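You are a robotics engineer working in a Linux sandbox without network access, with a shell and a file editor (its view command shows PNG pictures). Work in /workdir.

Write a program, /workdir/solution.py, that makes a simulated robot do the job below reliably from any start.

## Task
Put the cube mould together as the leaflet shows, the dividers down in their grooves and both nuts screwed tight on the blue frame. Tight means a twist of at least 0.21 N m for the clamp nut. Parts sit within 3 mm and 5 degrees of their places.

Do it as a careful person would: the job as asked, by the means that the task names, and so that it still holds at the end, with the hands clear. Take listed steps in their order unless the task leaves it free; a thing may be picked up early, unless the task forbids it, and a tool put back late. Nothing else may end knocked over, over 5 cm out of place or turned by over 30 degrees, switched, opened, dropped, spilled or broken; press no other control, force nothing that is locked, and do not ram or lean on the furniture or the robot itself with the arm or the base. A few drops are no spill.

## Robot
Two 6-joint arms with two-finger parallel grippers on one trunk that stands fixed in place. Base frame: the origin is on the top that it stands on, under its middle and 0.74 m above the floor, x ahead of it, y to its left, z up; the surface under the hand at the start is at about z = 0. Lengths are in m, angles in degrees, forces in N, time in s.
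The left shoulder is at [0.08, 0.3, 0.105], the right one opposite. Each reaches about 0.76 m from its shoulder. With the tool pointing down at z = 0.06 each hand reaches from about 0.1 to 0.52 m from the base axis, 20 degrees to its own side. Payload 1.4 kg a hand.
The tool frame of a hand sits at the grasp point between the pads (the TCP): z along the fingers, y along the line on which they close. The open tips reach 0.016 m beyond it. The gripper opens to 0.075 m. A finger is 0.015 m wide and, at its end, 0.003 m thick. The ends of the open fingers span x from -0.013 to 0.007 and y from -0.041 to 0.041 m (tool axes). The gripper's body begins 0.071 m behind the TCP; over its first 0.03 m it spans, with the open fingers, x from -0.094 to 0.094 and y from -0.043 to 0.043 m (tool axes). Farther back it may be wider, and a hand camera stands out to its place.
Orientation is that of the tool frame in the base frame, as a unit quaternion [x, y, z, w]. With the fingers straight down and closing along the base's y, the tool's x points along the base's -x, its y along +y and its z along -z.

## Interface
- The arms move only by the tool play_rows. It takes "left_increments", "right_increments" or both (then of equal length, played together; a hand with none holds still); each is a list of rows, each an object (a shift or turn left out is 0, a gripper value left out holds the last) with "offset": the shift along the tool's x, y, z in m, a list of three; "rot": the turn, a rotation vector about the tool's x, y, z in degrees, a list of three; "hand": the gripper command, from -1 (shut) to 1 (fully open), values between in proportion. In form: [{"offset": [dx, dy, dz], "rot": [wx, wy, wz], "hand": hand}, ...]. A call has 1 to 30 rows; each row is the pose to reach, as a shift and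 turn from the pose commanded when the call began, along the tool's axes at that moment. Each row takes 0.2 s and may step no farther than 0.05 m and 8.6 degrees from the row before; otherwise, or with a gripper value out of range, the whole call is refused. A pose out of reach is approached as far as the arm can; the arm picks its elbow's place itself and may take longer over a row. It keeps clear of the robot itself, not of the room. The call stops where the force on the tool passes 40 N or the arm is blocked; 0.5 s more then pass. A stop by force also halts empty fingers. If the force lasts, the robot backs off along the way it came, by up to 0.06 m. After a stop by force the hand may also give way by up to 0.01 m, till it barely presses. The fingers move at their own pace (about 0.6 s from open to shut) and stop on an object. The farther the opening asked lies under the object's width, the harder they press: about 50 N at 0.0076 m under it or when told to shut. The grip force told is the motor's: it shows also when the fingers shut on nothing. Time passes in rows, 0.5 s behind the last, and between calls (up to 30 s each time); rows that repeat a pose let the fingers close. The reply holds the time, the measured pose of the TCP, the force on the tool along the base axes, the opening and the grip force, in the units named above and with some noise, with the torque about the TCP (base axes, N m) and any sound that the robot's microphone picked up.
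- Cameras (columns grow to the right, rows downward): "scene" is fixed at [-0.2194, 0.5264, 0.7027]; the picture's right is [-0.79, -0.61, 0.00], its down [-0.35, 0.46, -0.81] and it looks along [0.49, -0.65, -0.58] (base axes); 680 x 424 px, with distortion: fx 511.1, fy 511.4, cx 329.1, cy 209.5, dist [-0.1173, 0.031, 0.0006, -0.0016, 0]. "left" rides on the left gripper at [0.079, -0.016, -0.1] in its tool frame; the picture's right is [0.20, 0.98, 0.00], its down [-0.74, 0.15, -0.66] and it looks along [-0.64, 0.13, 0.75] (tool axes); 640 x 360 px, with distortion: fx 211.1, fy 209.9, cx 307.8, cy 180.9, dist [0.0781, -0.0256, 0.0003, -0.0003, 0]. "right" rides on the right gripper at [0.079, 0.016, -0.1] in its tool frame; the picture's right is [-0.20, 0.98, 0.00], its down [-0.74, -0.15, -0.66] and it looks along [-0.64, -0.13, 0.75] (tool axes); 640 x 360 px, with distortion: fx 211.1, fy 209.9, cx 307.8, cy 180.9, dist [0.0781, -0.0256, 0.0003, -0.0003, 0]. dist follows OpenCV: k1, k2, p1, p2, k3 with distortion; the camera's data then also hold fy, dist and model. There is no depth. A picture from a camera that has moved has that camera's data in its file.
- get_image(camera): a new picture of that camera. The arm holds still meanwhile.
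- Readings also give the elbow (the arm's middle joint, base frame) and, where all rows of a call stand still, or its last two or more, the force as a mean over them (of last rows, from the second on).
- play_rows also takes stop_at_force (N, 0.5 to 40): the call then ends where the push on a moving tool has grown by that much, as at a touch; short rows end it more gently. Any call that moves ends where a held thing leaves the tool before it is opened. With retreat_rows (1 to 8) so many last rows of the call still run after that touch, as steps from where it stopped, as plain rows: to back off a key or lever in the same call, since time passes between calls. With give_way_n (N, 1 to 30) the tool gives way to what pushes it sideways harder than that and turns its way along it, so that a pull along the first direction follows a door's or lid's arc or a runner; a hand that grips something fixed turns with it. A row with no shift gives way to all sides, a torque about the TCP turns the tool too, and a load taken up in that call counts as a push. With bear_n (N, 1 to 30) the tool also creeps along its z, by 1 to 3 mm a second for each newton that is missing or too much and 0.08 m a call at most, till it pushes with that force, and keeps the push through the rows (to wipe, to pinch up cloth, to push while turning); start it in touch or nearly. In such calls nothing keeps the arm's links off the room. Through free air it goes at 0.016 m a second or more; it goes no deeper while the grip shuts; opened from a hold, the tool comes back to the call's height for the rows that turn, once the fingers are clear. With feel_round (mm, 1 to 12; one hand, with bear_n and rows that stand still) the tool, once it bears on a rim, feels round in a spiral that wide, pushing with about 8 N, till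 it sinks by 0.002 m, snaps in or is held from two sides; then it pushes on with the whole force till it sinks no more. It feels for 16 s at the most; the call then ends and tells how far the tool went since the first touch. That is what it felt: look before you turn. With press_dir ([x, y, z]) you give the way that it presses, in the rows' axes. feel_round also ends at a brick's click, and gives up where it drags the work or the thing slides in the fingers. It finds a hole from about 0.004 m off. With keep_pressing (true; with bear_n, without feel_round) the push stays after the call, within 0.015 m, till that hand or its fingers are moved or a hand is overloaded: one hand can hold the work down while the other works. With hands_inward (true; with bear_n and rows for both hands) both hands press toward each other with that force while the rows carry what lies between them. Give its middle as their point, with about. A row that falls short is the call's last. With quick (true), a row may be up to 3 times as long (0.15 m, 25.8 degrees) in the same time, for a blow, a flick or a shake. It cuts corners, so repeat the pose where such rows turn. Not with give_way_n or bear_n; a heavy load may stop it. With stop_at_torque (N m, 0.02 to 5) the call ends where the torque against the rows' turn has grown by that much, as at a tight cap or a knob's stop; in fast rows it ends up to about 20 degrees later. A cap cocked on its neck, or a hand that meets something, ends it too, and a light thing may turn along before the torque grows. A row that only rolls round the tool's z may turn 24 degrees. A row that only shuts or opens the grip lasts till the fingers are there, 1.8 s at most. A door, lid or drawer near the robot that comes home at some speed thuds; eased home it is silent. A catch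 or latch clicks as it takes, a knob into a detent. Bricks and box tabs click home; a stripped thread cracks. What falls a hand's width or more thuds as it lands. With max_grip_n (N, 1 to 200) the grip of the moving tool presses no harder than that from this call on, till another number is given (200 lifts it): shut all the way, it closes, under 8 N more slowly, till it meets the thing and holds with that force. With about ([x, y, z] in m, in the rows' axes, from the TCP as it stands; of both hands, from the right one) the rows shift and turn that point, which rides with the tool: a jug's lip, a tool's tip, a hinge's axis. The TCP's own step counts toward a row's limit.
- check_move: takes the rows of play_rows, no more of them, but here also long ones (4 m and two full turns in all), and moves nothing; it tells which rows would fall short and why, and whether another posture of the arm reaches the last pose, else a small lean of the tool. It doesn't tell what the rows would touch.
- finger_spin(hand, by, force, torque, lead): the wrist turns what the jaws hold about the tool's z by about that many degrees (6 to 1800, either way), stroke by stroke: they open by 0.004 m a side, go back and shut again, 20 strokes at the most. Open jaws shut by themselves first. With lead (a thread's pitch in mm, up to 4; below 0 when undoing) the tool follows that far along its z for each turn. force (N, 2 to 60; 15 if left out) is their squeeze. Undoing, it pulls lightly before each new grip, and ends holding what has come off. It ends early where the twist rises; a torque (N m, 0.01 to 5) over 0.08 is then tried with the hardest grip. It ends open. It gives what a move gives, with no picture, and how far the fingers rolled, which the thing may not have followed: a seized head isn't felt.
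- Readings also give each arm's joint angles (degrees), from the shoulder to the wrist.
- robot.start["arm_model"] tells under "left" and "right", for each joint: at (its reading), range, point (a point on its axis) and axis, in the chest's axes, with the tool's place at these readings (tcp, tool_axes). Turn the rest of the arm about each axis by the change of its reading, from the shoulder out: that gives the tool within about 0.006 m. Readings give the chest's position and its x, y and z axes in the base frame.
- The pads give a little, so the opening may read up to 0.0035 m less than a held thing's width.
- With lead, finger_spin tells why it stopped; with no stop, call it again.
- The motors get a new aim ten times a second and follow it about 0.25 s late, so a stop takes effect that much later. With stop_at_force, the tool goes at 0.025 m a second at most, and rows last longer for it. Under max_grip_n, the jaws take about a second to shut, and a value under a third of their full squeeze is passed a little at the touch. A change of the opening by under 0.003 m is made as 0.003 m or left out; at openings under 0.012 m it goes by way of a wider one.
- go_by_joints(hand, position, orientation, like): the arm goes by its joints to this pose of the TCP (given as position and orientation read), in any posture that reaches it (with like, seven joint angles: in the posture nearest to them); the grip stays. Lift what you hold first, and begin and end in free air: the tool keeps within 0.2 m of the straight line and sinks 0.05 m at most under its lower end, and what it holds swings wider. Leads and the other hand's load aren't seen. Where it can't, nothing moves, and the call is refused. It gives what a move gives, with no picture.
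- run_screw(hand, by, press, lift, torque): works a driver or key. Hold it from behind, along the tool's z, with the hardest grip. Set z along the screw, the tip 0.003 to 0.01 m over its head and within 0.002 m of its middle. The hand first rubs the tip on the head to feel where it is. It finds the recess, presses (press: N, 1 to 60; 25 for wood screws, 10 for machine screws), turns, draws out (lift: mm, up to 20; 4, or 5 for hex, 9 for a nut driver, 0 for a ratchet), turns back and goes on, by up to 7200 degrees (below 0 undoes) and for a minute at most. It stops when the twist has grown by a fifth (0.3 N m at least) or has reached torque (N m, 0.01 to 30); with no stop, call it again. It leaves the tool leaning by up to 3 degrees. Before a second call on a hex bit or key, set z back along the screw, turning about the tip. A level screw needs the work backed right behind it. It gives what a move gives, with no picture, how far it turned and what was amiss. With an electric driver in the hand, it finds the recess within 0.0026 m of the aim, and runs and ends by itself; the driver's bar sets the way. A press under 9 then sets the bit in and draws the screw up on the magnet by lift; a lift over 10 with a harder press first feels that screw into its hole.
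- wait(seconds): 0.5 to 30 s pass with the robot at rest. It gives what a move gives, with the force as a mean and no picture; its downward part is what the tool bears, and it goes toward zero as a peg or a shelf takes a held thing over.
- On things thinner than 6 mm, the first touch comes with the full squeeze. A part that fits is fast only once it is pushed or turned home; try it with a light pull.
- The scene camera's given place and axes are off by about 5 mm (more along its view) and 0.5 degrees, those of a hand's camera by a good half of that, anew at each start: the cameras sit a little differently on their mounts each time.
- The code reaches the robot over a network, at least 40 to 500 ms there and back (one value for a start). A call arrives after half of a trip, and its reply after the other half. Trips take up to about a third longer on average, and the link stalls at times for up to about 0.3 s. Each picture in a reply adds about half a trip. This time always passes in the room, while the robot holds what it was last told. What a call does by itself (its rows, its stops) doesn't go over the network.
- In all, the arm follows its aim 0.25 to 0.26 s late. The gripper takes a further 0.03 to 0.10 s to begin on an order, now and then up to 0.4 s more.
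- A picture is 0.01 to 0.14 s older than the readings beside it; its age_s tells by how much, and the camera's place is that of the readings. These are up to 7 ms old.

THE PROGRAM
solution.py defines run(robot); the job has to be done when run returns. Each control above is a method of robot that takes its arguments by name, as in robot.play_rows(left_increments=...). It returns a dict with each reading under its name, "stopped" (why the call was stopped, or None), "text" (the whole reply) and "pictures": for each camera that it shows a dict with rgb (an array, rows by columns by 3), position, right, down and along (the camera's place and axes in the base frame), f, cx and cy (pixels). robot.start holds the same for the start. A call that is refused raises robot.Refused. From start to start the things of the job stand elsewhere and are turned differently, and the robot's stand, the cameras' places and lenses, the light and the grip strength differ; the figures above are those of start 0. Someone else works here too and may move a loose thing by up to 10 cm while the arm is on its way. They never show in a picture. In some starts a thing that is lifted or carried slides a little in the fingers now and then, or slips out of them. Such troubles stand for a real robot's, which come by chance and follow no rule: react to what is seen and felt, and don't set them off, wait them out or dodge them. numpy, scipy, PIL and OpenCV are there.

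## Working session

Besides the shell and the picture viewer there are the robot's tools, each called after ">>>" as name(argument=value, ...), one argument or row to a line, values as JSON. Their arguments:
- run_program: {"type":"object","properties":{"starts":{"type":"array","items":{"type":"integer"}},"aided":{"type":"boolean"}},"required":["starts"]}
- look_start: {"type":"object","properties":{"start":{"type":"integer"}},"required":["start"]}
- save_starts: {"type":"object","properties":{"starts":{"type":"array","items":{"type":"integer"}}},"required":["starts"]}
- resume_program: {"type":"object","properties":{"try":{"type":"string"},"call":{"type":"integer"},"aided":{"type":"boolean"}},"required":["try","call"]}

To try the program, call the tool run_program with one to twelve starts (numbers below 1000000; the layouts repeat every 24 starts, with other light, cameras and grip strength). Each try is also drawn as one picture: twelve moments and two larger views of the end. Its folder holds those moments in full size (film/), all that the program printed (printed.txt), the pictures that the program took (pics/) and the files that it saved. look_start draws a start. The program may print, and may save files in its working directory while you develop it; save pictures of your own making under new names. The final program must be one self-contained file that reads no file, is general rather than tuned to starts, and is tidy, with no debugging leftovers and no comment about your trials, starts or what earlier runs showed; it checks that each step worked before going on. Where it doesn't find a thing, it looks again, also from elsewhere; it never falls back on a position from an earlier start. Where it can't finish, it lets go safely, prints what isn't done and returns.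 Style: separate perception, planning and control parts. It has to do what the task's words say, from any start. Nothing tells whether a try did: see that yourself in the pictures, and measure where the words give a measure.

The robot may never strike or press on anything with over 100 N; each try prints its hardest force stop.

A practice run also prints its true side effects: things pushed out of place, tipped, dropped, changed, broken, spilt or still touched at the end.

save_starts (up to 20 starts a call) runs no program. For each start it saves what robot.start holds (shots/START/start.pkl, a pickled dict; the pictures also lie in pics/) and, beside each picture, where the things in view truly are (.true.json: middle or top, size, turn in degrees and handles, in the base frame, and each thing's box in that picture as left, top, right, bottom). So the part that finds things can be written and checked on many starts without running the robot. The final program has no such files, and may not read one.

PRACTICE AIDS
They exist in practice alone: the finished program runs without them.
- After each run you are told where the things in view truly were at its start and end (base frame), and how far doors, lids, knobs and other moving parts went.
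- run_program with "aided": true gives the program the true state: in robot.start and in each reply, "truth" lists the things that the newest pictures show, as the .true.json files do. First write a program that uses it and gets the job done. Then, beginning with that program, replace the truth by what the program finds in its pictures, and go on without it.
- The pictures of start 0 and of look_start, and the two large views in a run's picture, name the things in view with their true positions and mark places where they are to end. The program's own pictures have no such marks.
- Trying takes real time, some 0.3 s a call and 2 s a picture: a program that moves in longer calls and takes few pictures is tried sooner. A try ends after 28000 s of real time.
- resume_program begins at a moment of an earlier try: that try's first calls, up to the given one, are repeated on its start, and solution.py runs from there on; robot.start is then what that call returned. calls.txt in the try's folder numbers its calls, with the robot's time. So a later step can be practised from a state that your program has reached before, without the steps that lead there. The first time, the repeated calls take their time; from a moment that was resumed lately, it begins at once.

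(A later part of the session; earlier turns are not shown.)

```bash
cd /workdir; cat src/e_planning.py
```

```text
# ======================================================================================
# Planning: free space and routes
# ======================================================================================

LIMIT_ROOM = 2.5 * DEG
FAR = 0.04
TRAVEL_ROOM = 0.014
SELF_ROOM = 0.004
OVERHANG = 0.09


def map_room(world, top):
    """Notes the table and the room that counts as free: a little beyond the table, and where the arms now are."""
    world.table = Solids([apply(top, prism(rectangle(*TABLE_SIZE), -1, 2))])
    outlines = [apply(top, prism(rectangle(*np.add(TABLE_SIZE, 2 * OVERHANG)), 0, 0))[:, :2]]
    outlines += [circle(radius + 0.04, x, y, 8) for side in SIDES
                 for x, y, _, radius in arm_balls(arm_frames(side, world.joints[side]))]
    world.room = Solids([prism(np.vstack(outlines), -1, 2)])
    world.parking = {side: parking_postures(world, side) for side in SIDES}


class Space:
    """What one arm, with a given opening and its load, has to keep clear of."""

    def __init__(self, world, side, gap, ignored=()):
        self.world, self.side = world, side
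        things = [thing for thing in world.things if thing not in ignored]
        self.bare_hand = hand_balls(side, gap)
        self.hand = np.vstack([self.bare_hand] + [moved_balls(world.local_pose(thing), thing.shape.balls)
                                                  for thing in things if thing.parent == side])
        obstacles = [(thing.shape.solids, world.pose(thing),
                      np.clip(1.5 * world.doubt(thing.root, side) - 5 * MM, 0, 0.03))
                     for thing in things if thing.parent != side]
        obstacles += [(solids, np.eye(4), SELF_ROOM) for solids in BODY]
        self.obstacles = [(solids, inverse(frame), margin) for solids, frame, margin in obstacles]
        extents = [(apply(frame, solids.corners), FAR + margin) for solids, frame, margin in obstacles]
        self.lows = np.array([corners.min(0) - margin for corners, margin in extents])
        self.highs = np.array([corners.max(0) + margin for corners, margin in extents])
        other = other_side(side)
        self.other_arm = [arm_balls(world.true_frames(other, joints))
                          for joints in (world.parking[other][0], world.joints[other])]

    def clearance(self, joints, travelling=True):
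        """The least distance of the arm from anything, up to FAR, and from postures that the robot has refused.

        At work the fingers may come close to the table, and the other arm is parked.
        """
        frames = self.world.true_frames(self.side, joints)
        hand, links = moved_balls(frames[-1], self.hand), link_balls(frames)
        heights = hand[:, 2] - hand[:, 3] - self.world.floor * travelling
        least = heights[travelling | (hand[:, 3] > 0) | (heights < -2.5 * MM)].min(initial=FAR)
        for rows in (hand, links):
            low, high = (rows[:, :3] - rows[:, 3:]).min(0), (rows[:, :3] + rows[:, 3:]).max(0)
            for index in np.flatnonzero(((low < self.highs) & (high > self.lows)).all(1)):
                solids, local, margin = self.obstacles[index]
                if rows is hand or solids is not PEDESTALS[self.side]:
                    least = solids.clearance(moved_balls(local, rows), least + margin) - margin
        coarse = np.vstack([hand[::4], links])
        return min(least, ball_gap(hand, links[:UPPER_ARM_BALLS]) - SELF_ROOM, 0.65 * self.read_gap(joints) - MM,
                   ball_gap(coarse, self.other_arm[travelling]) - 0.02, self.world.room.depth(coarse),
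                   *(travel_length(joints, refused) - 0.015 for refused in self.world.refused[self.side]))

    def read_gap(self, joints):
        """The distance of the hand from the robot's body as the robot itself reckons it, from the motors."""
        hand = moved_balls(arm_frames(self.side, joints)[-1], self.bare_hand)
        return min(solids.clearance(hand, 2 * FAR) for solids in BODY)

    def passable(self, start, end, rooms):
        """Whether the straight way in joint space is free; the room asked for may be less at its ends."""
        length = travel_length(start, end)
        count = int(length / 0.012) + 2
        for index in sorted(range(1, count), key=lambda index: -(index & -index)):
            share = index / count
            wanted = min(TRAVEL_ROOM, rooms[0] + 0.08 * share * length, rooms[1] + 0.08 * (1 - share) * length)
            if self.clearance(start + share * (end - start)) < wanted:
                return False
        return True

    def route(self, start, goal):
        """Joint angles to pass through from start to goal, or None. Two trees of free ways grow till they meet."""
        trees = [[([end], self.clearance(end) - 1.5 * MM)] for end in (start, goal)]
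        if self.passable(start, goal, [tree[0][1] for tree in trees]):
            return [goal]
        for via in self.detours(start, goal):
            room = self.clearance(via)
            if room < TRAVEL_ROOM + 2 * MM:
                continue
            ways = []
            for tree in trees:
                nearest = tree[:1] + sorted(tree[1:], key=lambda branch: travel_length(branch[0][-1], via))[:2]
                way = next((way + [via] for way, last in nearest if self.passable(way[-1], via, (last, room))), None)
                if way:
                    tree.append((way, room))
                    ways.append(way)
            if len(ways) == 2:
                return ways[0][1:] + ways[1][-2::-1]
        return None

    def detours(self, start, goal):
        """Postures above and nearer than the two ends, the shortest detours first, and then folded ones."""
        random = np.random.default_rng(0)
        vias = []
        for share in random.choice([0.0, 0.5, 1.0], 400):
            tool = arm_frames(self.side, start + share * (goal - start))[-1]
            outward = unit((tool[:3, 3] - FOOT[self.side]) * (1, 1, 0))
            size = random.uniform(0.1, 1)
            shift = Z * random.uniform(0.03, 0.16) - outward * random.uniform(0, 0.16) + random.normal(0, 0.025, 3)
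            lean = np.cross(outward, Z) * random.uniform(-0.1, 0.6) + Z * random.normal(0, 0.4)
            via = arm_joints(self.side, pose(turn(lean * size ** 2) @ tool[:3, :3], tool[:3, 3] + shift * size))
            if joint_room(via) > LIMIT_ROOM:
                vias.append(via)
        vias.sort(key=lambda via: travel_length(start, via) + travel_length(via, goal))
        high = [np.r_[folded(self.side, swing)[:5], roll] for swing in np.linspace(start[0], goal[0], 5)
                for roll in (start[5], goal[5], 0)]
        return vias[:50] + high + vias[50:]


def travel_length(start, end):
    """About how far the farthest part of the arm moves between two postures."""
    return np.linalg.norm((end - start) * (0.45, 0.4, 0.35, 0.25, 0.18, 0.14))


def folded(side, swing, lean=5 * DEG, out=0.2):
    """A posture with the hand high up and close to the arm's foot."""
    outward = turn(Z * swing)
    return arm_joints(side, pose(outward @ turn(-Y * lean) @ DOWN, FOOT[side] + outward @ (out, 0, 0.185)))


def parking_postures(world, side):
    """The postures in which an arm may wait, first those that are turned farthest from the work."""
    outward = np.sign(FOOT[side][1]) * DEG
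    postures = [folded(side, 85 * outward, out=0.26)] + [folded(side, swing * outward) for swing in range(75, 0, -10)]
    postures = [joints for joints in postures if world.room.depth(arm_balls(arm_frames(side, joints))) > 0.005]
    return postures + [folded(side, 0)]


# ======================================================================================
# Planning: where to look from
# ======================================================================================

def viewpoints(world, side, points, distances, random):
    """Free postures from which the hand's camera sees the points, the most telling and nearest first."""
    middle, rated = points.mean(0), []
    swing = np.arctan2(*(middle - FOOT[side])[1::-1])
    mount = MOUNT[side]
    blockers = [(PALM, np.eye(4))] + [(FINGER, finger) for finger in finger_poses(world.gaps[side])]
    blockers += [(thing.shape.solids, world.local_pose(thing)) for thing in [world.load(side)] if thing]
    for _ in range(700):
        lean, yaw, roll = random.uniform((-10, -25, -115), (55, 25, 115)) * DEG
        rotation = turn(Z * swing) @ turn(-Y * lean) @ turn(X * yaw) @ turn(Z * roll) @ DOWN
        sight = mount[:3, :3] @ unit(np.array([random.uniform(-0.5, 0.5), random.uniform(-0.55, -0.3), 1]))
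        distance = random.uniform(*distances)
        tool = pose(rotation, middle - rotation @ (mount[:3, 3] + sight * distance))
        joints = world.joints_for(side, tool)
        if joint_room(joints) < LIMIT_ROOM or tool[2, 3] < TIP + world.floor + 0.02:
            continue
        local = apply(inverse(tool), points)
        seen = apply(inverse(mount), local)
        shown = (np.abs(seen[:, :2]) < seen[:, 2:] * (1.3, 0.76)).all(1)
        for solids, frame in blockers:
            shown &= ~solids.hide(apply(inverse(frame), local), apply(inverse(frame), mount[:3, 3]), 3 * MM)
        steepness = -(rotation @ sight)[2]
        cost = 0.5 * travel_length(world.joints[side], joints) + distance - shown.mean() - 0.8 * steepness
        rated.append((cost, joints))
    space = Space(world, side, world.gaps[side])
    return (joints for _, joints in sorted(rated, key=lambda entry: entry[0]) if space.clearance(joints) >= 0.02)


def nearest_side(position):
    return min(SIDES, key=lambda side: np.linalg.norm(position - FOOT[side]))


# ======================================================================================
# Planning: grasps and transfers
# ======================================================================================

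Pinch = collections.namedtuple("Pinch", "width opening release")
PAD_MIDDLE, PAD_END = np.array([-3, 0, 0]) * MM, np.array([0.5, 0, 10]) * MM
LEANS = sorted(range(-54, 55, 6), key=abs)
BOTH_WAYS, SHALLOW = (0, 180), (0.8 * MM, 2.5 * MM)
# The ways in which a thing may lie, as degrees about its x and y.
UPRIGHT, UPSIDE_DOWN, ROLLED, ROLLED_BACK, PITCHED = (0, 0), (180, 0), (90, 0), (-90, 0), (0, 90)


class Grasp:
    """An arm's tool pose in the frame of a thing, with the width gripped and the openings to take and to release."""

    def __init__(self, side, tool, pinch, cost=0.0):
        self.side, self.tool, self.pinch, self.cost = side, tool, pinch, cost


def tool_at(spot, yaw, lean, lowest=1.5 * MM, held=PAD_MIDDLE):
    """The tool pose that has its held point at a spot, raised so that the fingers stay above the lowest level."""
    rotation = turn(Z * yaw * DEG) @ turn(Y * lean * DEG) @ DOWN
    tool = pose(rotation, spot - rotation @ held)
    return raised(tool, max(0.0, lowest - apply(tool, FINGER.corners)[:, 2].min()))


def grasps_from_above(shape, pinch, spots, yaws, leans, lies=(UPRIGHT,), lowest=(1.5 * MM,), held=PAD_MIDDLE):
    """Grasps of a thing that lies in one of some ways. A spot is x, y, z and a cost, and the cheapest come first."""
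    tools = [(inverse(shape.lying(*lie)) @ tool_at(spot, yaw, lean, level, held),
              cost + (lean / 20) ** 2 + (level - lowest[0]) / MM)
             for (*spot, cost), yaw, lean, lie, level in itertools.product(spots, yaws, leans, lies, lowest)]
    return [Grasp(side, tool, pinch, cost) for tool, cost in sorted(tools, key=lambda entry: entry[1]) for side in SIDES
            if shape.solids.clearance(moved_balls(tool, WRIST_BALLS), FAR) > 4 * MM]


class Handling:
    """How a kind of thing is handled.

    It is the same again after each of the turns. It is mounted with one of the grasps; the rescues are
    for when it has fallen over, and it may be left in one of the halfway lies while it is being set upright.
    """

    def __init__(self, turns, grasps, rescues, halfway=()):
        self.turns, self.grasps, self.rescues, self.halfway = turns, grasps, rescues, halfway
        self.pinch = grasps[0].pinch

    def turns_from_above(self, frame, grasp):
        """The turns of a thing at this pose with which the grasp comes from above."""
        _, closing, pointing = (frame[2, :3] @ np.array(self.turns)[:, :3, :3] @ grasp.tool[:3, :3]).T
        return list(itertools.compress(self.turns, (pointing < -0.45) & (np.abs(closing) < 0.72)))


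def wall_handling():
    def spots(height):
        return [(x * MM, 0, height, abs(x) / 10) for x in (0, 15, -15, 30, -30, 55, -55)]
    grasps = functools.partial(grasps_from_above, WALL, yaws=BOTH_WAYS)
    across_width, across_height = Pinch(WALL_WIDTH, 0.042, 0.028), Pinch(WALL_HEIGHT, FULL_GAP, FULL_GAP)
    rescues = grasps(across_height, spots(0.0), leans=(0, 15, -15, 30, -30, 42, -42), lies=[ROLLED, ROLLED_BACK])
    rescues += grasps(across_width, spots(0.037), leans=(0, 24, -24), lies=[UPSIDE_DOWN])
    return Handling([np.eye(4)], grasps(across_width, spots(0.037), leans=LEANS), rescues)


def divider_handling():
    grasps = functools.partial(grasps_from_above, DIVIDER)
    top_spots = [(0, y * MM, 0.048, abs(y) / 7) for y in (0, 7, -7)]
    flat_spots = [(x * MM, 0, 0, abs(x) / 10) for x in (0, 12, -12)]
    side_spots = [(x * MM, 0, height * MM, 4 + abs(x) / 2) for x in (0, 3, -3, 6, -6) for height in (42, 50)]
    across_thickness = Pinch(DIVIDER_THICK, 0.022, 0.014)
    rescues = grasps(Pinch(DIVIDER_WIDTH, FULL_GAP, 0.07), flat_spots, [0], LEANS, [PITCHED], SHALLOW)
    rescues += grasps(Pinch(WALL_HEIGHT, 0.072, 0.065), [(0, 0, 0, 2)], [90], LEANS[:9], [PITCHED], SHALLOW)
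    rescues += grasps(across_thickness, [(0, 0, 0.05, 0)], [90], LEANS, [ROLLED])
    rescues += grasps(Pinch(WALL_HEIGHT, 0.062, 0.06), side_spots, [0], LEANS[:11], [ROLLED], held=PAD_END)
    return Handling(DIVIDER.half_turns(), grasps(across_thickness, top_spots, [90], LEANS[:11]), rescues,
                    [PITCHED, ROLLED])


def frame_handling():
    def rail_grasps(*xs):
        spots = [(x * MM, 0.033, 0, abs(x) / 10) for x in xs]
        return grasps_from_above(FRAME, Pinch(0.016, 0.04, 0.026), spots, BOTH_WAYS, LEANS[:15])
    edge_spots = [(x * MM, 0, FRAME_WIDTH - 0.009, abs(x) / 10) for x in (0, 15, -15, 30, -30)]
    rescues = rail_grasps(25, -25, 50, -50)
    rescues += grasps_from_above(FRAME, Pinch(FRAME_HEIGHT, 0.036, 0.026), edge_spots, BOTH_WAYS,
                                 (0, 15, -15, 30, -30, 42, -42), [ROLLED_BACK])
    return Handling(FRAME.half_turns(), rail_grasps(0), rescues)


def nut_handling():
    grasps = functools.partial(grasps_from_above, NUT)
    wide, narrow = Pinch(2 * NUT_RADIUS, 0.052, 0.042), Pinch(2 * NUT_RADIUS, 0.038, 0.038)
    rescues = [grasp for pinch, cost in ((wide, 0), (narrow, 2))
               for height, lie in ((0.011, UPRIGHT), (0.005, UPSIDE_DOWN))
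               for grasp in grasps(pinch, [(0, 0, height, cost)], [0], LEANS, [lie], held=PAD_END)]
    rescues += grasps(narrow, [(0.003, 0, NUT_RADIUS, 2)], BOTH_WAYS, LEANS[:5], [PITCHED], held=PAD_END)
    return Handling([flat_pose(0, 0, yaw * DEG) for yaw in range(0, 360, 20)],
                    grasps(wide, [(0, 0, 0.02, 0)], [0], LEANS), rescues, [PITCHED])


HANDLING = {WALL: wall_handling(), DIVIDER: divider_handling(), FRAME: frame_handling(), NUT: nut_handling()}
NUT_PINCH = HANDLING[NUT].pinch
LIFT, SAG, STAND_OFF = 0.042, 0.012, 0.09


def reach_cost(world, side, tools):
    """Grows as these tool poses come near the ends of the arm's reach; infinite beyond."""
    room = np.inf
    for tool in tools:
        room = min(room, joint_room(world.joints_for(side, tool)))
        if room < 1.5 * DEG:
            return np.inf
    return 2 * max(0.0, 1 - room / (12 * DEG)) ** 3


def crowding_cost(space, tools, leeway=0.0):
    """Grows as the arm comes near other things at these tool poses; infinite where it would touch them."""
    postures = [space.world.joints_for(space.side, tool) for tool in tools]
    least = min(space.clearance(joints, travelling=False) for joints in postures)
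    if least < 0.5 * MM - leeway:
        return np.inf
    return 4 * max(0.0, 1 - least / 0.008) ** 3 + 3 * max(0.0, 1 - min(map(space.read_gap, postures)) / 0.035) ** 2


class Station:
    """A pose at which a thing is taken up or else set down, relative to a parent, and the height to come from."""

    def __init__(self, planner, parent, local, rise=LIFT, taking=False):
        self.planner, self.parent, self.local, self.rise, self.taking = planner, parent, local, rise, taking
        self.frame = planner.world.pose(parent) @ local
        self.options, self.rating = functools.cache(self.options), functools.cache(self.rating)

    def tools(self, grasp, variant, heights):
        return [hovering(self.frame @ variant @ grasp.tool, height) for height in heights]

    def options(self, grasp):
        """The reach costs of a grasp for the thing's equal turns that are in reach, the least first."""
        def cost(variant, heights):
            return reach_cost(self.planner.world, grasp.side, self.tools(grasp, variant, heights))
        costs = [(max(cost(variant, (self.rise, 0)), min(cost(variant, [self.rise + SAG]), 3)), variant)
                 for variant in self.planner.handling.turns_from_above(self.frame, grasp)]
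        return sorted((entry for entry in costs if entry[0] < np.inf), key=lambda entry: entry[0])

    def bound(self, grasp):
        return self.options(grasp)[0][0] if self.options(grasp) else np.inf

    def rating(self, grasp):
        """The whole cost of a grasp here, and the turn of the thing that goes with it."""
        best = np.inf, None
        for cost, variant in self.options(grasp):
            if cost < best[0]:
                space = self.planner.space(grasp.side, grasp.pinch.opening if self.taking else grasp.pinch.release)
                leeway = 3 * MM * (self.planner.cornered and self is self.planner.start)
                cost += crowding_cost(space, self.tools(grasp, variant, np.linspace(0, self.rise, 3)), leeway)
                best = min(best, (cost, variant), key=lambda entry: entry[0])
        return best


class Transfer:
    """One arm's way of taking a thing from a station (None if it is in the hand) to another."""

    def __init__(self, thing, grasp, start, goal):
        self.thing, self.grasp, self.goal = thing, grasp, goal
        start_cost, self.start_turn = start.rating(grasp) if start else (0.0, None)
        goal_cost, self.goal_turn = goal.rating(grasp) if start_cost < np.inf else (np.inf, None)
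        self.cost = grasp.cost + start_cost + goal_cost


class Planner:
    """Plans how one thing gets to a goal, directly or by way of a free spot on the table.

    A cornered thing may be taken with any grasp, and the fingers may graze what is next to it.
    """

    def __init__(self, world, thing, cornered=False):
        self.world, self.thing, self.handling, self.cornered = world, thing, HANDLING[thing.shape], cornered
        self.space = functools.cache(lambda side, gap: Space(world, side, gap, [thing]))
        if thing.parent in SIDES:
            self.start, self.grasps = None, [Grasp(thing.parent, inverse(world.local_pose(thing)), thing.pinch)]
        else:
            self.start = Station(self, thing.parent, world.local_pose(thing), taking=True)
            self.grasps = self.handling.grasps + self.handling.rescues * (thing.fallen or cornered)

    def between(self, grasps, start, goals):
        """The cheapest transfer from the start to one of the goals, or None."""
        best, least = None, np.inf
        for grasp, goal in itertools.product(grasps, goals):
            if grasp.cost < least and grasp.cost + goal.bound(grasp) + (start.bound(grasp) if start else 0) < least:
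                transfer = Transfer(self.thing, grasp, start, goal)
                if transfer.cost < least:
                    best, least = transfer, transfer.cost
        return best

    def direct(self, goals):
        return self.between(self.grasps, self.start, goals)

    def usable(self, grasps, stations, lie=None):
        """The first few grasps that can be had at one of the stations, and in a lie on the table if one is given."""
        if lie:
            grasps = (grasp for grasp in grasps if self.handling.turns_from_above(self.thing.shape.lying(*lie), grasp))
        grasps = (grasp for grasp in grasps
                  if any(not station or station.rating(grasp)[0] < np.inf for station in stations))
        return list(itertools.islice(grasps, 120 if self.thing.fallen else 16))

    def staged(self, goals, most=np.inf, lie=UPRIGHT):
        """The first of two transfers that cost less than the most, or None."""
        grasps = self.usable(self.grasps, [self.start], lie)
        onward = self.usable(self.handling.grasps + self.handling.rescues * any(lie), goals, lie)
        best, found = None, 0
        for frame in self.free_spots(lie) if onward and grasps else []:
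            first = self.between(grasps, self.start, [Station(self, None, frame)])
            second = first and self.between(onward, Station(self, None, frame, taking=True), goals)
            if second and first.cost + second.cost < most:
                best, most = first, first.cost + second.cost
            found += bool(second)
            if found >= (8 if self.thing.fallen else 25):
                break
        return best

    def room_for(self, frame):
        """How far the thing at this pose would be from all others, up to FAR."""
        return min(solids.clearance(moved_balls(local @ frame, self.thing.shape.balls), FAR)
                   for solids, local, _ in self.space(SIDES[0], FULL_GAP).obstacles)

    def free_spots(self, lie=UPRIGHT):
        """Some hundred poses on the table with room round them, in a mixed order."""
        shape, table = self.thing.shape, self.world.table
        spots = np.random.default_rng(0).uniform((0.08, table.low[1], -np.pi), (*table.high[:2], np.pi), (8000, 3))
        frames = (flat_pose(x, y, yaw) @ shape.lying(*lie) for x, y, yaw in spots
                  if min(np.hypot(*((x, y) - FOOT[side][:2])) for side in SIDES) < 0.45)
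        frames = (frame for frame in frames if table.depth(balls(apply(frame, shape.solids.corners))) > 0.08)
        return itertools.islice((frame for frame in frames if self.room_for(frame) > 0.022), 400)

    def set_aside(self, lie=UPRIGHT):
        """A cheap transfer to any free spot, or None."""
        grasps = self.usable(self.grasps, [self.start], lie)
        transfers = (self.between(grasps, self.start, [Station(self, None, frame)]) for frame in self.free_spots(lie))
        return min(itertools.islice(filter(None, transfers), 8), key=lambda transfer: transfer.cost, default=None)

    def rescue(self):
        """The transfer to begin with, to get the thing to stand free on the table, or None."""
        return self.set_aside() or (self.by_halfway() if self.thing.fallen else None)

    def by_halfway(self):
        """The first of two transfers that set a fallen thing upright on the table, or None."""
        uprights = [Station(self, None, frame) for frame in itertools.islice(self.free_spots(), 10)]
        return next(filter(None, (self.staged(uprights, lie=lie) for lie in self.handling.halfway)), None)


def plan_next(world, things, parent, places):
    """The transfer to begin with, to get the things to the places, and its place (None for the table)."""
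    planners = [Planner(world, thing) for thing in things]
    goals = [[Station(planner, parent, place.local, place.approach) for place in places] for planner in planners]
    direct = [[planner.direct([goal]) if goes_directly(planner.thing) else None for goal in row]
              for planner, row in zip(planners, goals)]
    costs = np.array([[min(transfer.cost, 8.0) if transfer else 8.0 for transfer in row] for row in direct])
    for row, column in sorted(zip(*linear_sum_assignment(costs)), key=lambda pair: costs[pair]):
        transfer = direct[row][column]
        if costs[row, column] > 2.5 and (things[row].shape is not DIVIDER or not transfer):
            staging = planners[row].staged(goals[row], transfer.cost - 1.5 if transfer else np.inf)
            if staging:
                return staging, None
        if transfer:
            return transfer, places[column]
    return things[0].fallen and planners[0].rescue() or Planner(world, things[0], cornered=True).rescue(), None


def goes_directly(thing):
    """A fallen wall or nut could be the wrong way round, so it is first stood on the table and looked at."""
    return not thing.fallen or thing.shape in (DIVIDER, FRAME)


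class Handover:
    """One hand holds a thing at a pose in the air, and the other takes it from there with a mounting grasp."""

    def __init__(self, planner, giving, taking, frame):
        self.thing, self.giving, self.taking, self.frame = planner.thing, giving, taking, frame
        world, self.start_turn = planner.world, planner.start and planner.start.rating(giving)[1]
        self.ways = {grasp: [drawn_back(frame @ grasp.tool, share * STAND_OFF) for share in (1, 0.5, 0.2, 0)]
                     for grasp in (giving, taking)}
        self.cost = giving.cost + taking.cost + 3 * tilt_of(frame @ taking.tool) + 10 * frame[2, 3]
        for grasp, tools in self.ways.items():
            self.cost += reach_cost(world, grasp.side, tools) if self.cost < np.inf else 0

    def free(self, planner):
        """Whether the arms keep clear of each other and of everything else."""
        world, arms = planner.world, []
        for grasp, tools in self.ways.items():
            if crowding_cost(planner.space(grasp.side, grasp.pinch.opening), tools) > 0:
                return False
            postures = [world.true_frames(grasp.side, world.joints_for(grasp.side, tool)) for tool in tools]
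            hand = hand_balls(grasp.side, grasp.pinch.opening)
            fine = np.vstack([np.vstack([moved_balls(frames[-1], hand), link_balls(frames)]) for frames in postures])
            arms.append((fine, fine[:len(fine) // len(tools)], arm_balls(postures[-1])))
        (first, first_far, first_near), (second, second_far, second_near) = arms
        apart = min(ball_gap(first_far, second_near), ball_gap(second_far, first_near))
        return planner.room_for(self.frame) > 0.03 and apart > 0.02 and ball_gap(first, second) > 0.012


def plan_handover(world, thing):
    """The cheapest of many handovers that are tried at random, or None."""
    planner, random, handovers = Planner(world, thing), np.random.default_rng(0), []
    givings = planner.usable(planner.grasps, [planner.start])
    takings = {side: [grasp for grasp in planner.handling.grasps[:200] if grasp.side != side] for side in SIDES}
    for giving in random.choice(givings, 20000 * bool(givings)):
        taking = random.choice(takings[giving.side])
        rotation = turn(random.normal(0, 0.5, 3)) @ turn(Z * random.uniform(-np.pi, np.pi)) @ DOWN
        frame = pose(rotation, random.uniform((0.15, -0.22, 0.11), (0.45, 0.22, 0.24))) @ inverse(taking.tool)
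        handovers.append(Handover(planner, giving, taking, frame))
    handovers = [handover for handover in handovers if handover.cost < np.inf]
    handovers.sort(key=lambda handover: handover.cost)
    return next((handover for handover in handovers[:1500] if handover.free(planner)), None)


def plan_strokes(world, nut, seat, step):
    """The arm that can turn a nut farthest in one stroke, and its tool poses in the frame of the nut's seat."""
    best, count = (0.0, None, []), round(2 * np.pi / step)
    spaces = {side: Space(world, side, NUT_PINCH.release, [nut]) for side in SIDES}
    for lean, side in itertools.product(LEANS, SIDES):
        if 1 - abs(lean) / 60 < best[0]:
            break
        tools = [flat_pose(0, 0, -index * step) @ tool_at(Z * 0.02, 0, lean, 4 * MM) for index in range(count)]
        free = [reach_cost(world, side, [seat @ tool]) < 0.8 and crowding_cost(spaces[side], [seat @ tool]) < 2
                for tool in tools]
        for first in (index for index in range(count) if free[index] and not free[index - 1]):
            length = next(length for length in range(count) if not free[(first + length) % count])
            stroke = [tools[(first + index) % count] for index in range(length)]
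            merit = min(length * step / (230 * DEG), 1) * (1 - abs(lean) / 60)
            if merit > best[0] and length >= 6 and stroke_entry(world, side, seat, stroke) is not None:
                best = merit, side, stroke
    return best[1:]


def stroke_entry(world, side, seat, stroke):
    """The index of the first tool pose of a stroke that the hand can come down to from above, or None."""
    space = Space(world, side, NUT_PINCH.release)
    for index, tool in enumerate(stroke):
        hover = raised(seat @ tool, 0.03)
        if reach_cost(world, side, [hover]) < np.inf and crowding_cost(space, [hover]) < 0.5:
            return index
    return None
```

```bash
cd /workdir; cat src/f_arm.py; cat dev/wd.py dev/resume2.py dev/inj2.py dev/ed.py
```

```text
# ======================================================================================
# Control: one arm
# ======================================================================================

ROW_SHIFT, ROW_TURN, MOST_ROWS = 0.04, 8 * DEG, 30
SIDEWAYS = np.array([1, 1, 0, 0, 0, 1])
MOST_SAG = spread(15, 5)


class Trouble(Exception):
    """A step did not go as planned."""


class NoRoute(Trouble):
    """An arm has no free way to where it should go."""


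class OutOfReach(Trouble):
    """An arm cannot take a posture that was planned."""


class Failure(Exception):
    """The job cannot be finished."""


class Arm:
    """Moves one arm. It keeps the pose last commanded (the aim), which has to lead the soft arm by its sag."""

    def __init__(self, robot, world, side):
        self.robot, self.world, self.side = robot, world, side
        self.skew, self.sag = np.zeros(6), np.zeros(6)
        self.note(robot.start)
        self.aim = self.measured

    def note(self, reply):
        self.measured = pose(Rotation.from_quat(reply[f"{self.side}_orientation"]).as_matrix(),
                             reply[f"{self.side}_position"])
        self.force = np.array(reply[f"{self.side}_ft_force"])
        self.moment = np.array(reply[f"{self.side}_moment"])
        self.world.gaps[self.side] = reply[f"{self.side}_finger_gap"]
        self.world.note_joints(self.side, arm_joints(self.side, self.measured) + self.skew)

    @property
    def gap(self):
        return self.world.gaps[self.side]

    @property
    def joints(self):
        return self.world.joints[self.side]

    @property
    def tool(self):
        """Where the tool really is."""
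        return self.world.pose(self.side)

    @property
    def load(self):
        return self.world.load(self.side)

    @property
    def load_gone(self):
        return self.load is not None and self.gap < self.load.pinch.width - 4 * MM

    def tool_for(self, frame):
        """The tool pose that has the thing in the hand at this pose."""
        return frame @ inverse(self.world.local_pose(self.load))

    def look(self):
        view = self.world.view(self.side, self.robot.get_image(camera=self.side)["pictures"][self.side])
        self.skew = view.joints - arm_joints(self.side, self.measured)
        return view

    def play(self, aims, opening=None, **options):
        """Goes through the aims, one to a row, with rows in between where a step is too long."""
        aims = [aim for start, end in itertools.pairwise([self.aim] + aims) for aim in line(start, end, ROW_SHIFT)]
        grip = {} if opening is None else {"hand": float(np.clip(2 * opening / FULL_GAP - 1, -1, 1))}
        for first in range(0, len(aims), MOST_ROWS):
            batch = aims[first:first + MOST_ROWS]
            steps = [inverse(self.aim) @ aim for aim in batch]
            rows = [{"offset": step[:3, 3].tolist(), "rot": (turn_of(step) / DEG).tolist(), **grip} for step in steps]
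            reply = self.robot.play_rows(**{f"{self.side}_increments": rows}, **options)
            self.note(reply)
            self.aim = batch[-1]
            if reply["stopped"]:
                self.aim = self.measured
                raise Trouble(f"the {self.side} arm was stopped: {reply['stopped']}")
            if "out of reach" in reply["text"]:
                self.aim = self.measured
                self.refuse(self.joints, arm_joints(self.side, aims[-1]))
                raise OutOfReach(f"the {self.side} arm fell short of its way")
            if self.load_gone:
                raise Trouble(f"the {self.load.shape.name} is no longer in the hand")

    def grip(self, opening, **options):
        self.play([self.aim] * 4, opening, **options)

    def aim_at(self, joints):
        """The aim for a posture; it leads by as much of the sag as stays within reach."""
        tool = arm_frames(self.side, np.clip(joints - self.skew, JOINT_LOW, JOINT_HIGH))[-1]
        aims = (displaced(tool, share * self.sag) for share in (1, 0.75, 0.5, 0.25))
        return next((aim for aim in aims if joint_room(arm_joints(self.side, aim)) > 0), tool)

    def aim_for(self, tool):
        """The aim that brings the tool really to this pose."""
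        joints = self.world.joints_for(self.side, tool)
        if joint_room(joints) < 0.5 * DEG:
            raise OutOfReach(f"the {self.side} arm cannot reach there")
        return self.aim_at(joints)

    def follow(self, route, opening=None):
        """Goes through postures, straight in joint space, easing into each."""
        aims, start = [self.aim], self.joints
        for end in route:
            count = int(travel_length(start, end) / 0.004) + 2
            fine = [self.aim_at(joints) for joints in np.linspace(start, end, count)]
            for index, (here, ahead) in enumerate(itertools.pairwise(fine)):
                shift, angle = separation(aims[-1], ahead)
                easing = min(1.0, (0.25 if end is route[-1] else 0.45) + 0.05 * (count - index))
                if shift > ROW_SHIFT * easing or angle > ROW_TURN * easing:
                    aims.append(here)
            aims.append(fine[-1])
            start = end
        self.play(aims[1:] + aims[-1:], opening)

    def travel(self, postures, opening=None):
        """Goes to the first of some postures to which there is a free route."""
        self.get_clear()
        space = Space(self.world, self.side, max(self.gap, opening or 0))
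        postures = (joints for joints in postures if joint_room(joints) > 0 and space.clearance(joints) > -3 * MM)
        for joints in itertools.islice(postures, 4):
            route = space.route(self.joints, joints)
            if route:
                return self.follow(route, opening)
        raise NoRoute(f"the {self.side} arm has no free route")

    def go_to(self, tool, opening=None):
        """Travels to a true tool pose. If there is no route, later plans keep away from that posture."""
        joints = self.world.joints_for(self.side, tool)
        try:
            self.travel([joints], opening)
        except NoRoute:
            self.refuse(joints)
            raise

    def refuse(self, *postures):
        self.world.refused[self.side] += [joints for joints in postures if joints is not None]

    def rise(self, height):
        """Goes straight up, as far as it can."""
        tools = [raised(self.tool, share * height) for share in np.arange(1, 0, -0.125)]
        with contextlib.suppress(OutOfReach):
            self.trace([tool for tool in tools if joint_room(self.world.joints_for(self.side, tool)) > DEG][:1])

    def get_clear(self):
        """Goes straight up until neither the hand nor its load is close to anything, if that helps."""
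        space = Space(self.world, self.side, self.gap)
        for height in np.arange(0, 0.09, 0.01):
            joints = self.world.joints_for(self.side, raised(self.tool, height))
            if joint_room(joints) > DEG and space.clearance(joints) > 5 * MM:
                if height:
                    self.rise(height + 0.004)
                return

    def trace(self, tools, step=0.01, opening=None, **options):
        """Takes the tool straight through these true poses."""
        aims = [self.aim] + [self.aim_for(tool) for tool in tools]
        aims = [aim for start, end in itertools.pairwise(aims) for aim in line(start, end, step)]
        self.play(aims + (aims[-1:] or [self.aim]), opening, **options)

    def allow_for_miss(self, tool, gain=0.8):
        """Takes the tool's miss of this pose into the sag."""
        self.sag = np.clip(self.sag + gain * offset(tool, self.tool), -MOST_SAG, MOST_SAG)

    def settle(self, tools, tolerance=1.2 * MM, tries=3, step=0.01):
        """Goes through poses in free air and corrects the aim until the tool is really at the last."""
        self.trace(tools, step)
        for _ in range(tries):
            shift, angle = separation(self.tool, tools[-1])
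            if shift + 0.03 * angle < tolerance:
                break
            self.allow_for_miss(tools[-1])
            self.trace(tools[-1:])

    def relax(self):
        """Stops pushing or carrying: the aim goes to where the arm is."""
        self.sag = np.zeros(6)
        self.play(line(self.aim, self.measured, 0.006))


def line(start, end, step):
    """Poses along the straight way between two poses, without the first."""
    shift, angle = separation(start, end)
    count = int(max(shift / step, angle / min(ROW_TURN, step * 5))) + 1
    return [blend(start, end, (index + 1) / count) for index in range(count)]


"""saves the world of a try at a call, and loads it into the present program"""
import sys;sys.path.insert(0,'/workdir/dev')
from rp import *
def save(st,run,call,name):
    ns,job,_,L=rp(st,call,run=run);w=job.world;T=w.listed
    key=lambda b:('T',T.index(b)) if b in T else ('F',) if b is w.fingers else b
    d=dict(slots={key(b):v for b,v in w.slots.items()},error=w.error,cov=w.covariance,joints=w.joints,gaps=w.gaps,table=w.table.bodies,room=w.room.bodies,parking=w.parking,
      things=[dict(vars(t),shape=t.shape.name,pinch=None,parent=T.index(t.parent) if t.parent in T else t.parent) for t in T])
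    pickle.dump(d,open(f'/workdir/dev/w_{name}.pkl','wb'))
def code():
    ns={};exec(compile(open('/tmp/final.py').read(),'/tmp/final.py','exec'),ns);return ns
def load(ns,name):
    d=pickle.load(open(f'/workdir/dev/w_{name}.pkl','rb'));w=ns['World']()
    T=w.listed=[ns['Thing'](ns[t['shape'].upper()]) for t in d['things']]
    for t,u in zip(T,d['things']): vars(t).update(u,shape=t.shape,parent=T[u['parent']] if isinstance(u['parent'],int) else u['parent'])
    w.slots={(T[b[1]] if b[0]=='T' else w.fingers if b[0]=='F' else b):v for b,v in d['slots'].items()}
    w.error,w.covariance,w.joints,w.gaps,w.parking=d['error'],d['cov'],d['joints'],d['gaps'],d['parking']
    w.table,w.room=ns['Solids'](d['table']),ns['Solids'](d['room']);return w
if __name__=='__main__': save(int(sys.argv[1]),sys.argv[2],int(sys.argv[3]),sys.argv[4])

_run2=run
class Resumed:
    def __init__(s,robot):
        s.robot=robot;s.Refused=robot.Refused
        s.start=dict(robot.wait(seconds=0.5));s.start['pictures']=robot.get_image(camera='scene')['pictures']
    def __getattr__(s,n): return getattr(s.robot,n)
def run(robot):
    _run2(Resumed(robot))
def work(s):
    w=s.world
    for step,shape in zip(s.steps[:DONE],(WALL,DIVIDER,FRAME)):
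        for place,t in zip(step,[t for t in w.listed if t.shape is shape]):
            w.put(t,s.base,place.local,SETTLED);place.thing=t
    t=[t for t in w.listed if t.shape.name==LOST[0]][0];t.parent=None;t.local=flat_pose(*LOST[1]);t.lost=t.fallen=True
    s.survey()
    for places in s.steps[DONE:]:
        for _ in places: s.persist(lambda: s.mount_one(places),20)
Job.work=work
INJ=dict(rng=None,left={},armed=None,k=None)
_play=Arm.play
class Dropper:
    def __init__(s,r,k,hand): s.r,s.k,s.hand=r,k,hand
    def play_rows(s,**kw):
        for key,rows in kw.items():
            for row in rows[s.k:]: row['hand']=s.hand
        return s.r.play_rows(**kw)
def play(s,aims,opening=None,**o):
    if INJ['armed']=='way' and s.load and len(aims)>5 and opening is None and separation(aims[0],aims[-1])[0]>0.07 or INJ['armed']=='lift' and s.load and opening is None:
        k=min(int(len(aims)*INJ['rng'].uniform(0.1,0.8))+1,22) if INJ['armed']=='way' else len(aims)
        INJ['armed']=None;t=s.load;r=s.robot
        s.robot=Dropper(r,max(k-2,0),float(min(1,2*(t.pinch.width+0.012)/FULL_GAP-1)))
        try: _play(s,aims[:k+1])
        except Trouble: pass
        finally: s.robot=r
        print('INJECT',t.shape.name,P3(s.world.pose(t)))
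        _play(s,[s.aim]*4,0)
        return
    return _play(s,aims,opening,**o)
Arm.play=play
_tu=Job.take_up
def tu(s,t,g,v):
    if not t.fallen and INJ['left'].get(t.shape.name,0)>0 and INJ['rng'].random()<(0.6 if t.shape is not FRAME else 1):
        INJ['left'][t.shape.name]-=1;INJ['armed']=INJ['rng'].choice(['lift','way'],p=[.15,.85])
    try: return _tu(s,t,g,v)
    except Trouble:
        INJ['armed']=None;raise
Job.take_up=tu
Job.clamp=lambda s,n:s.twists.update({x:1 for x in n})
def _run(robot,f=_run):
    INJ['rng']=np.random.default_rng(int(robot.start['pictures']['scene']['rgb'].sum())%100000)
    INJ['left']=dict(wall=1,divider=1,frame=1,nut=1)
    f(robot)
def sub(f,a,b,n=1):
    f='/workdir/'+f;s=open(f).read();assert s.count(a)>=1,(f,a);open(f,'w').write(s.replace(a,b) if n==0 else s.replace(a,b,n))
A,B,C,D,P,F,G,H='src/a_geometry.py','src/b_models.py','src/c_perception.py','src/d_search.py','src/e_planning.py','src/f_arm.py','src/g_job.py','dev/harness.py'
T='src/d_tfallen.py'
```

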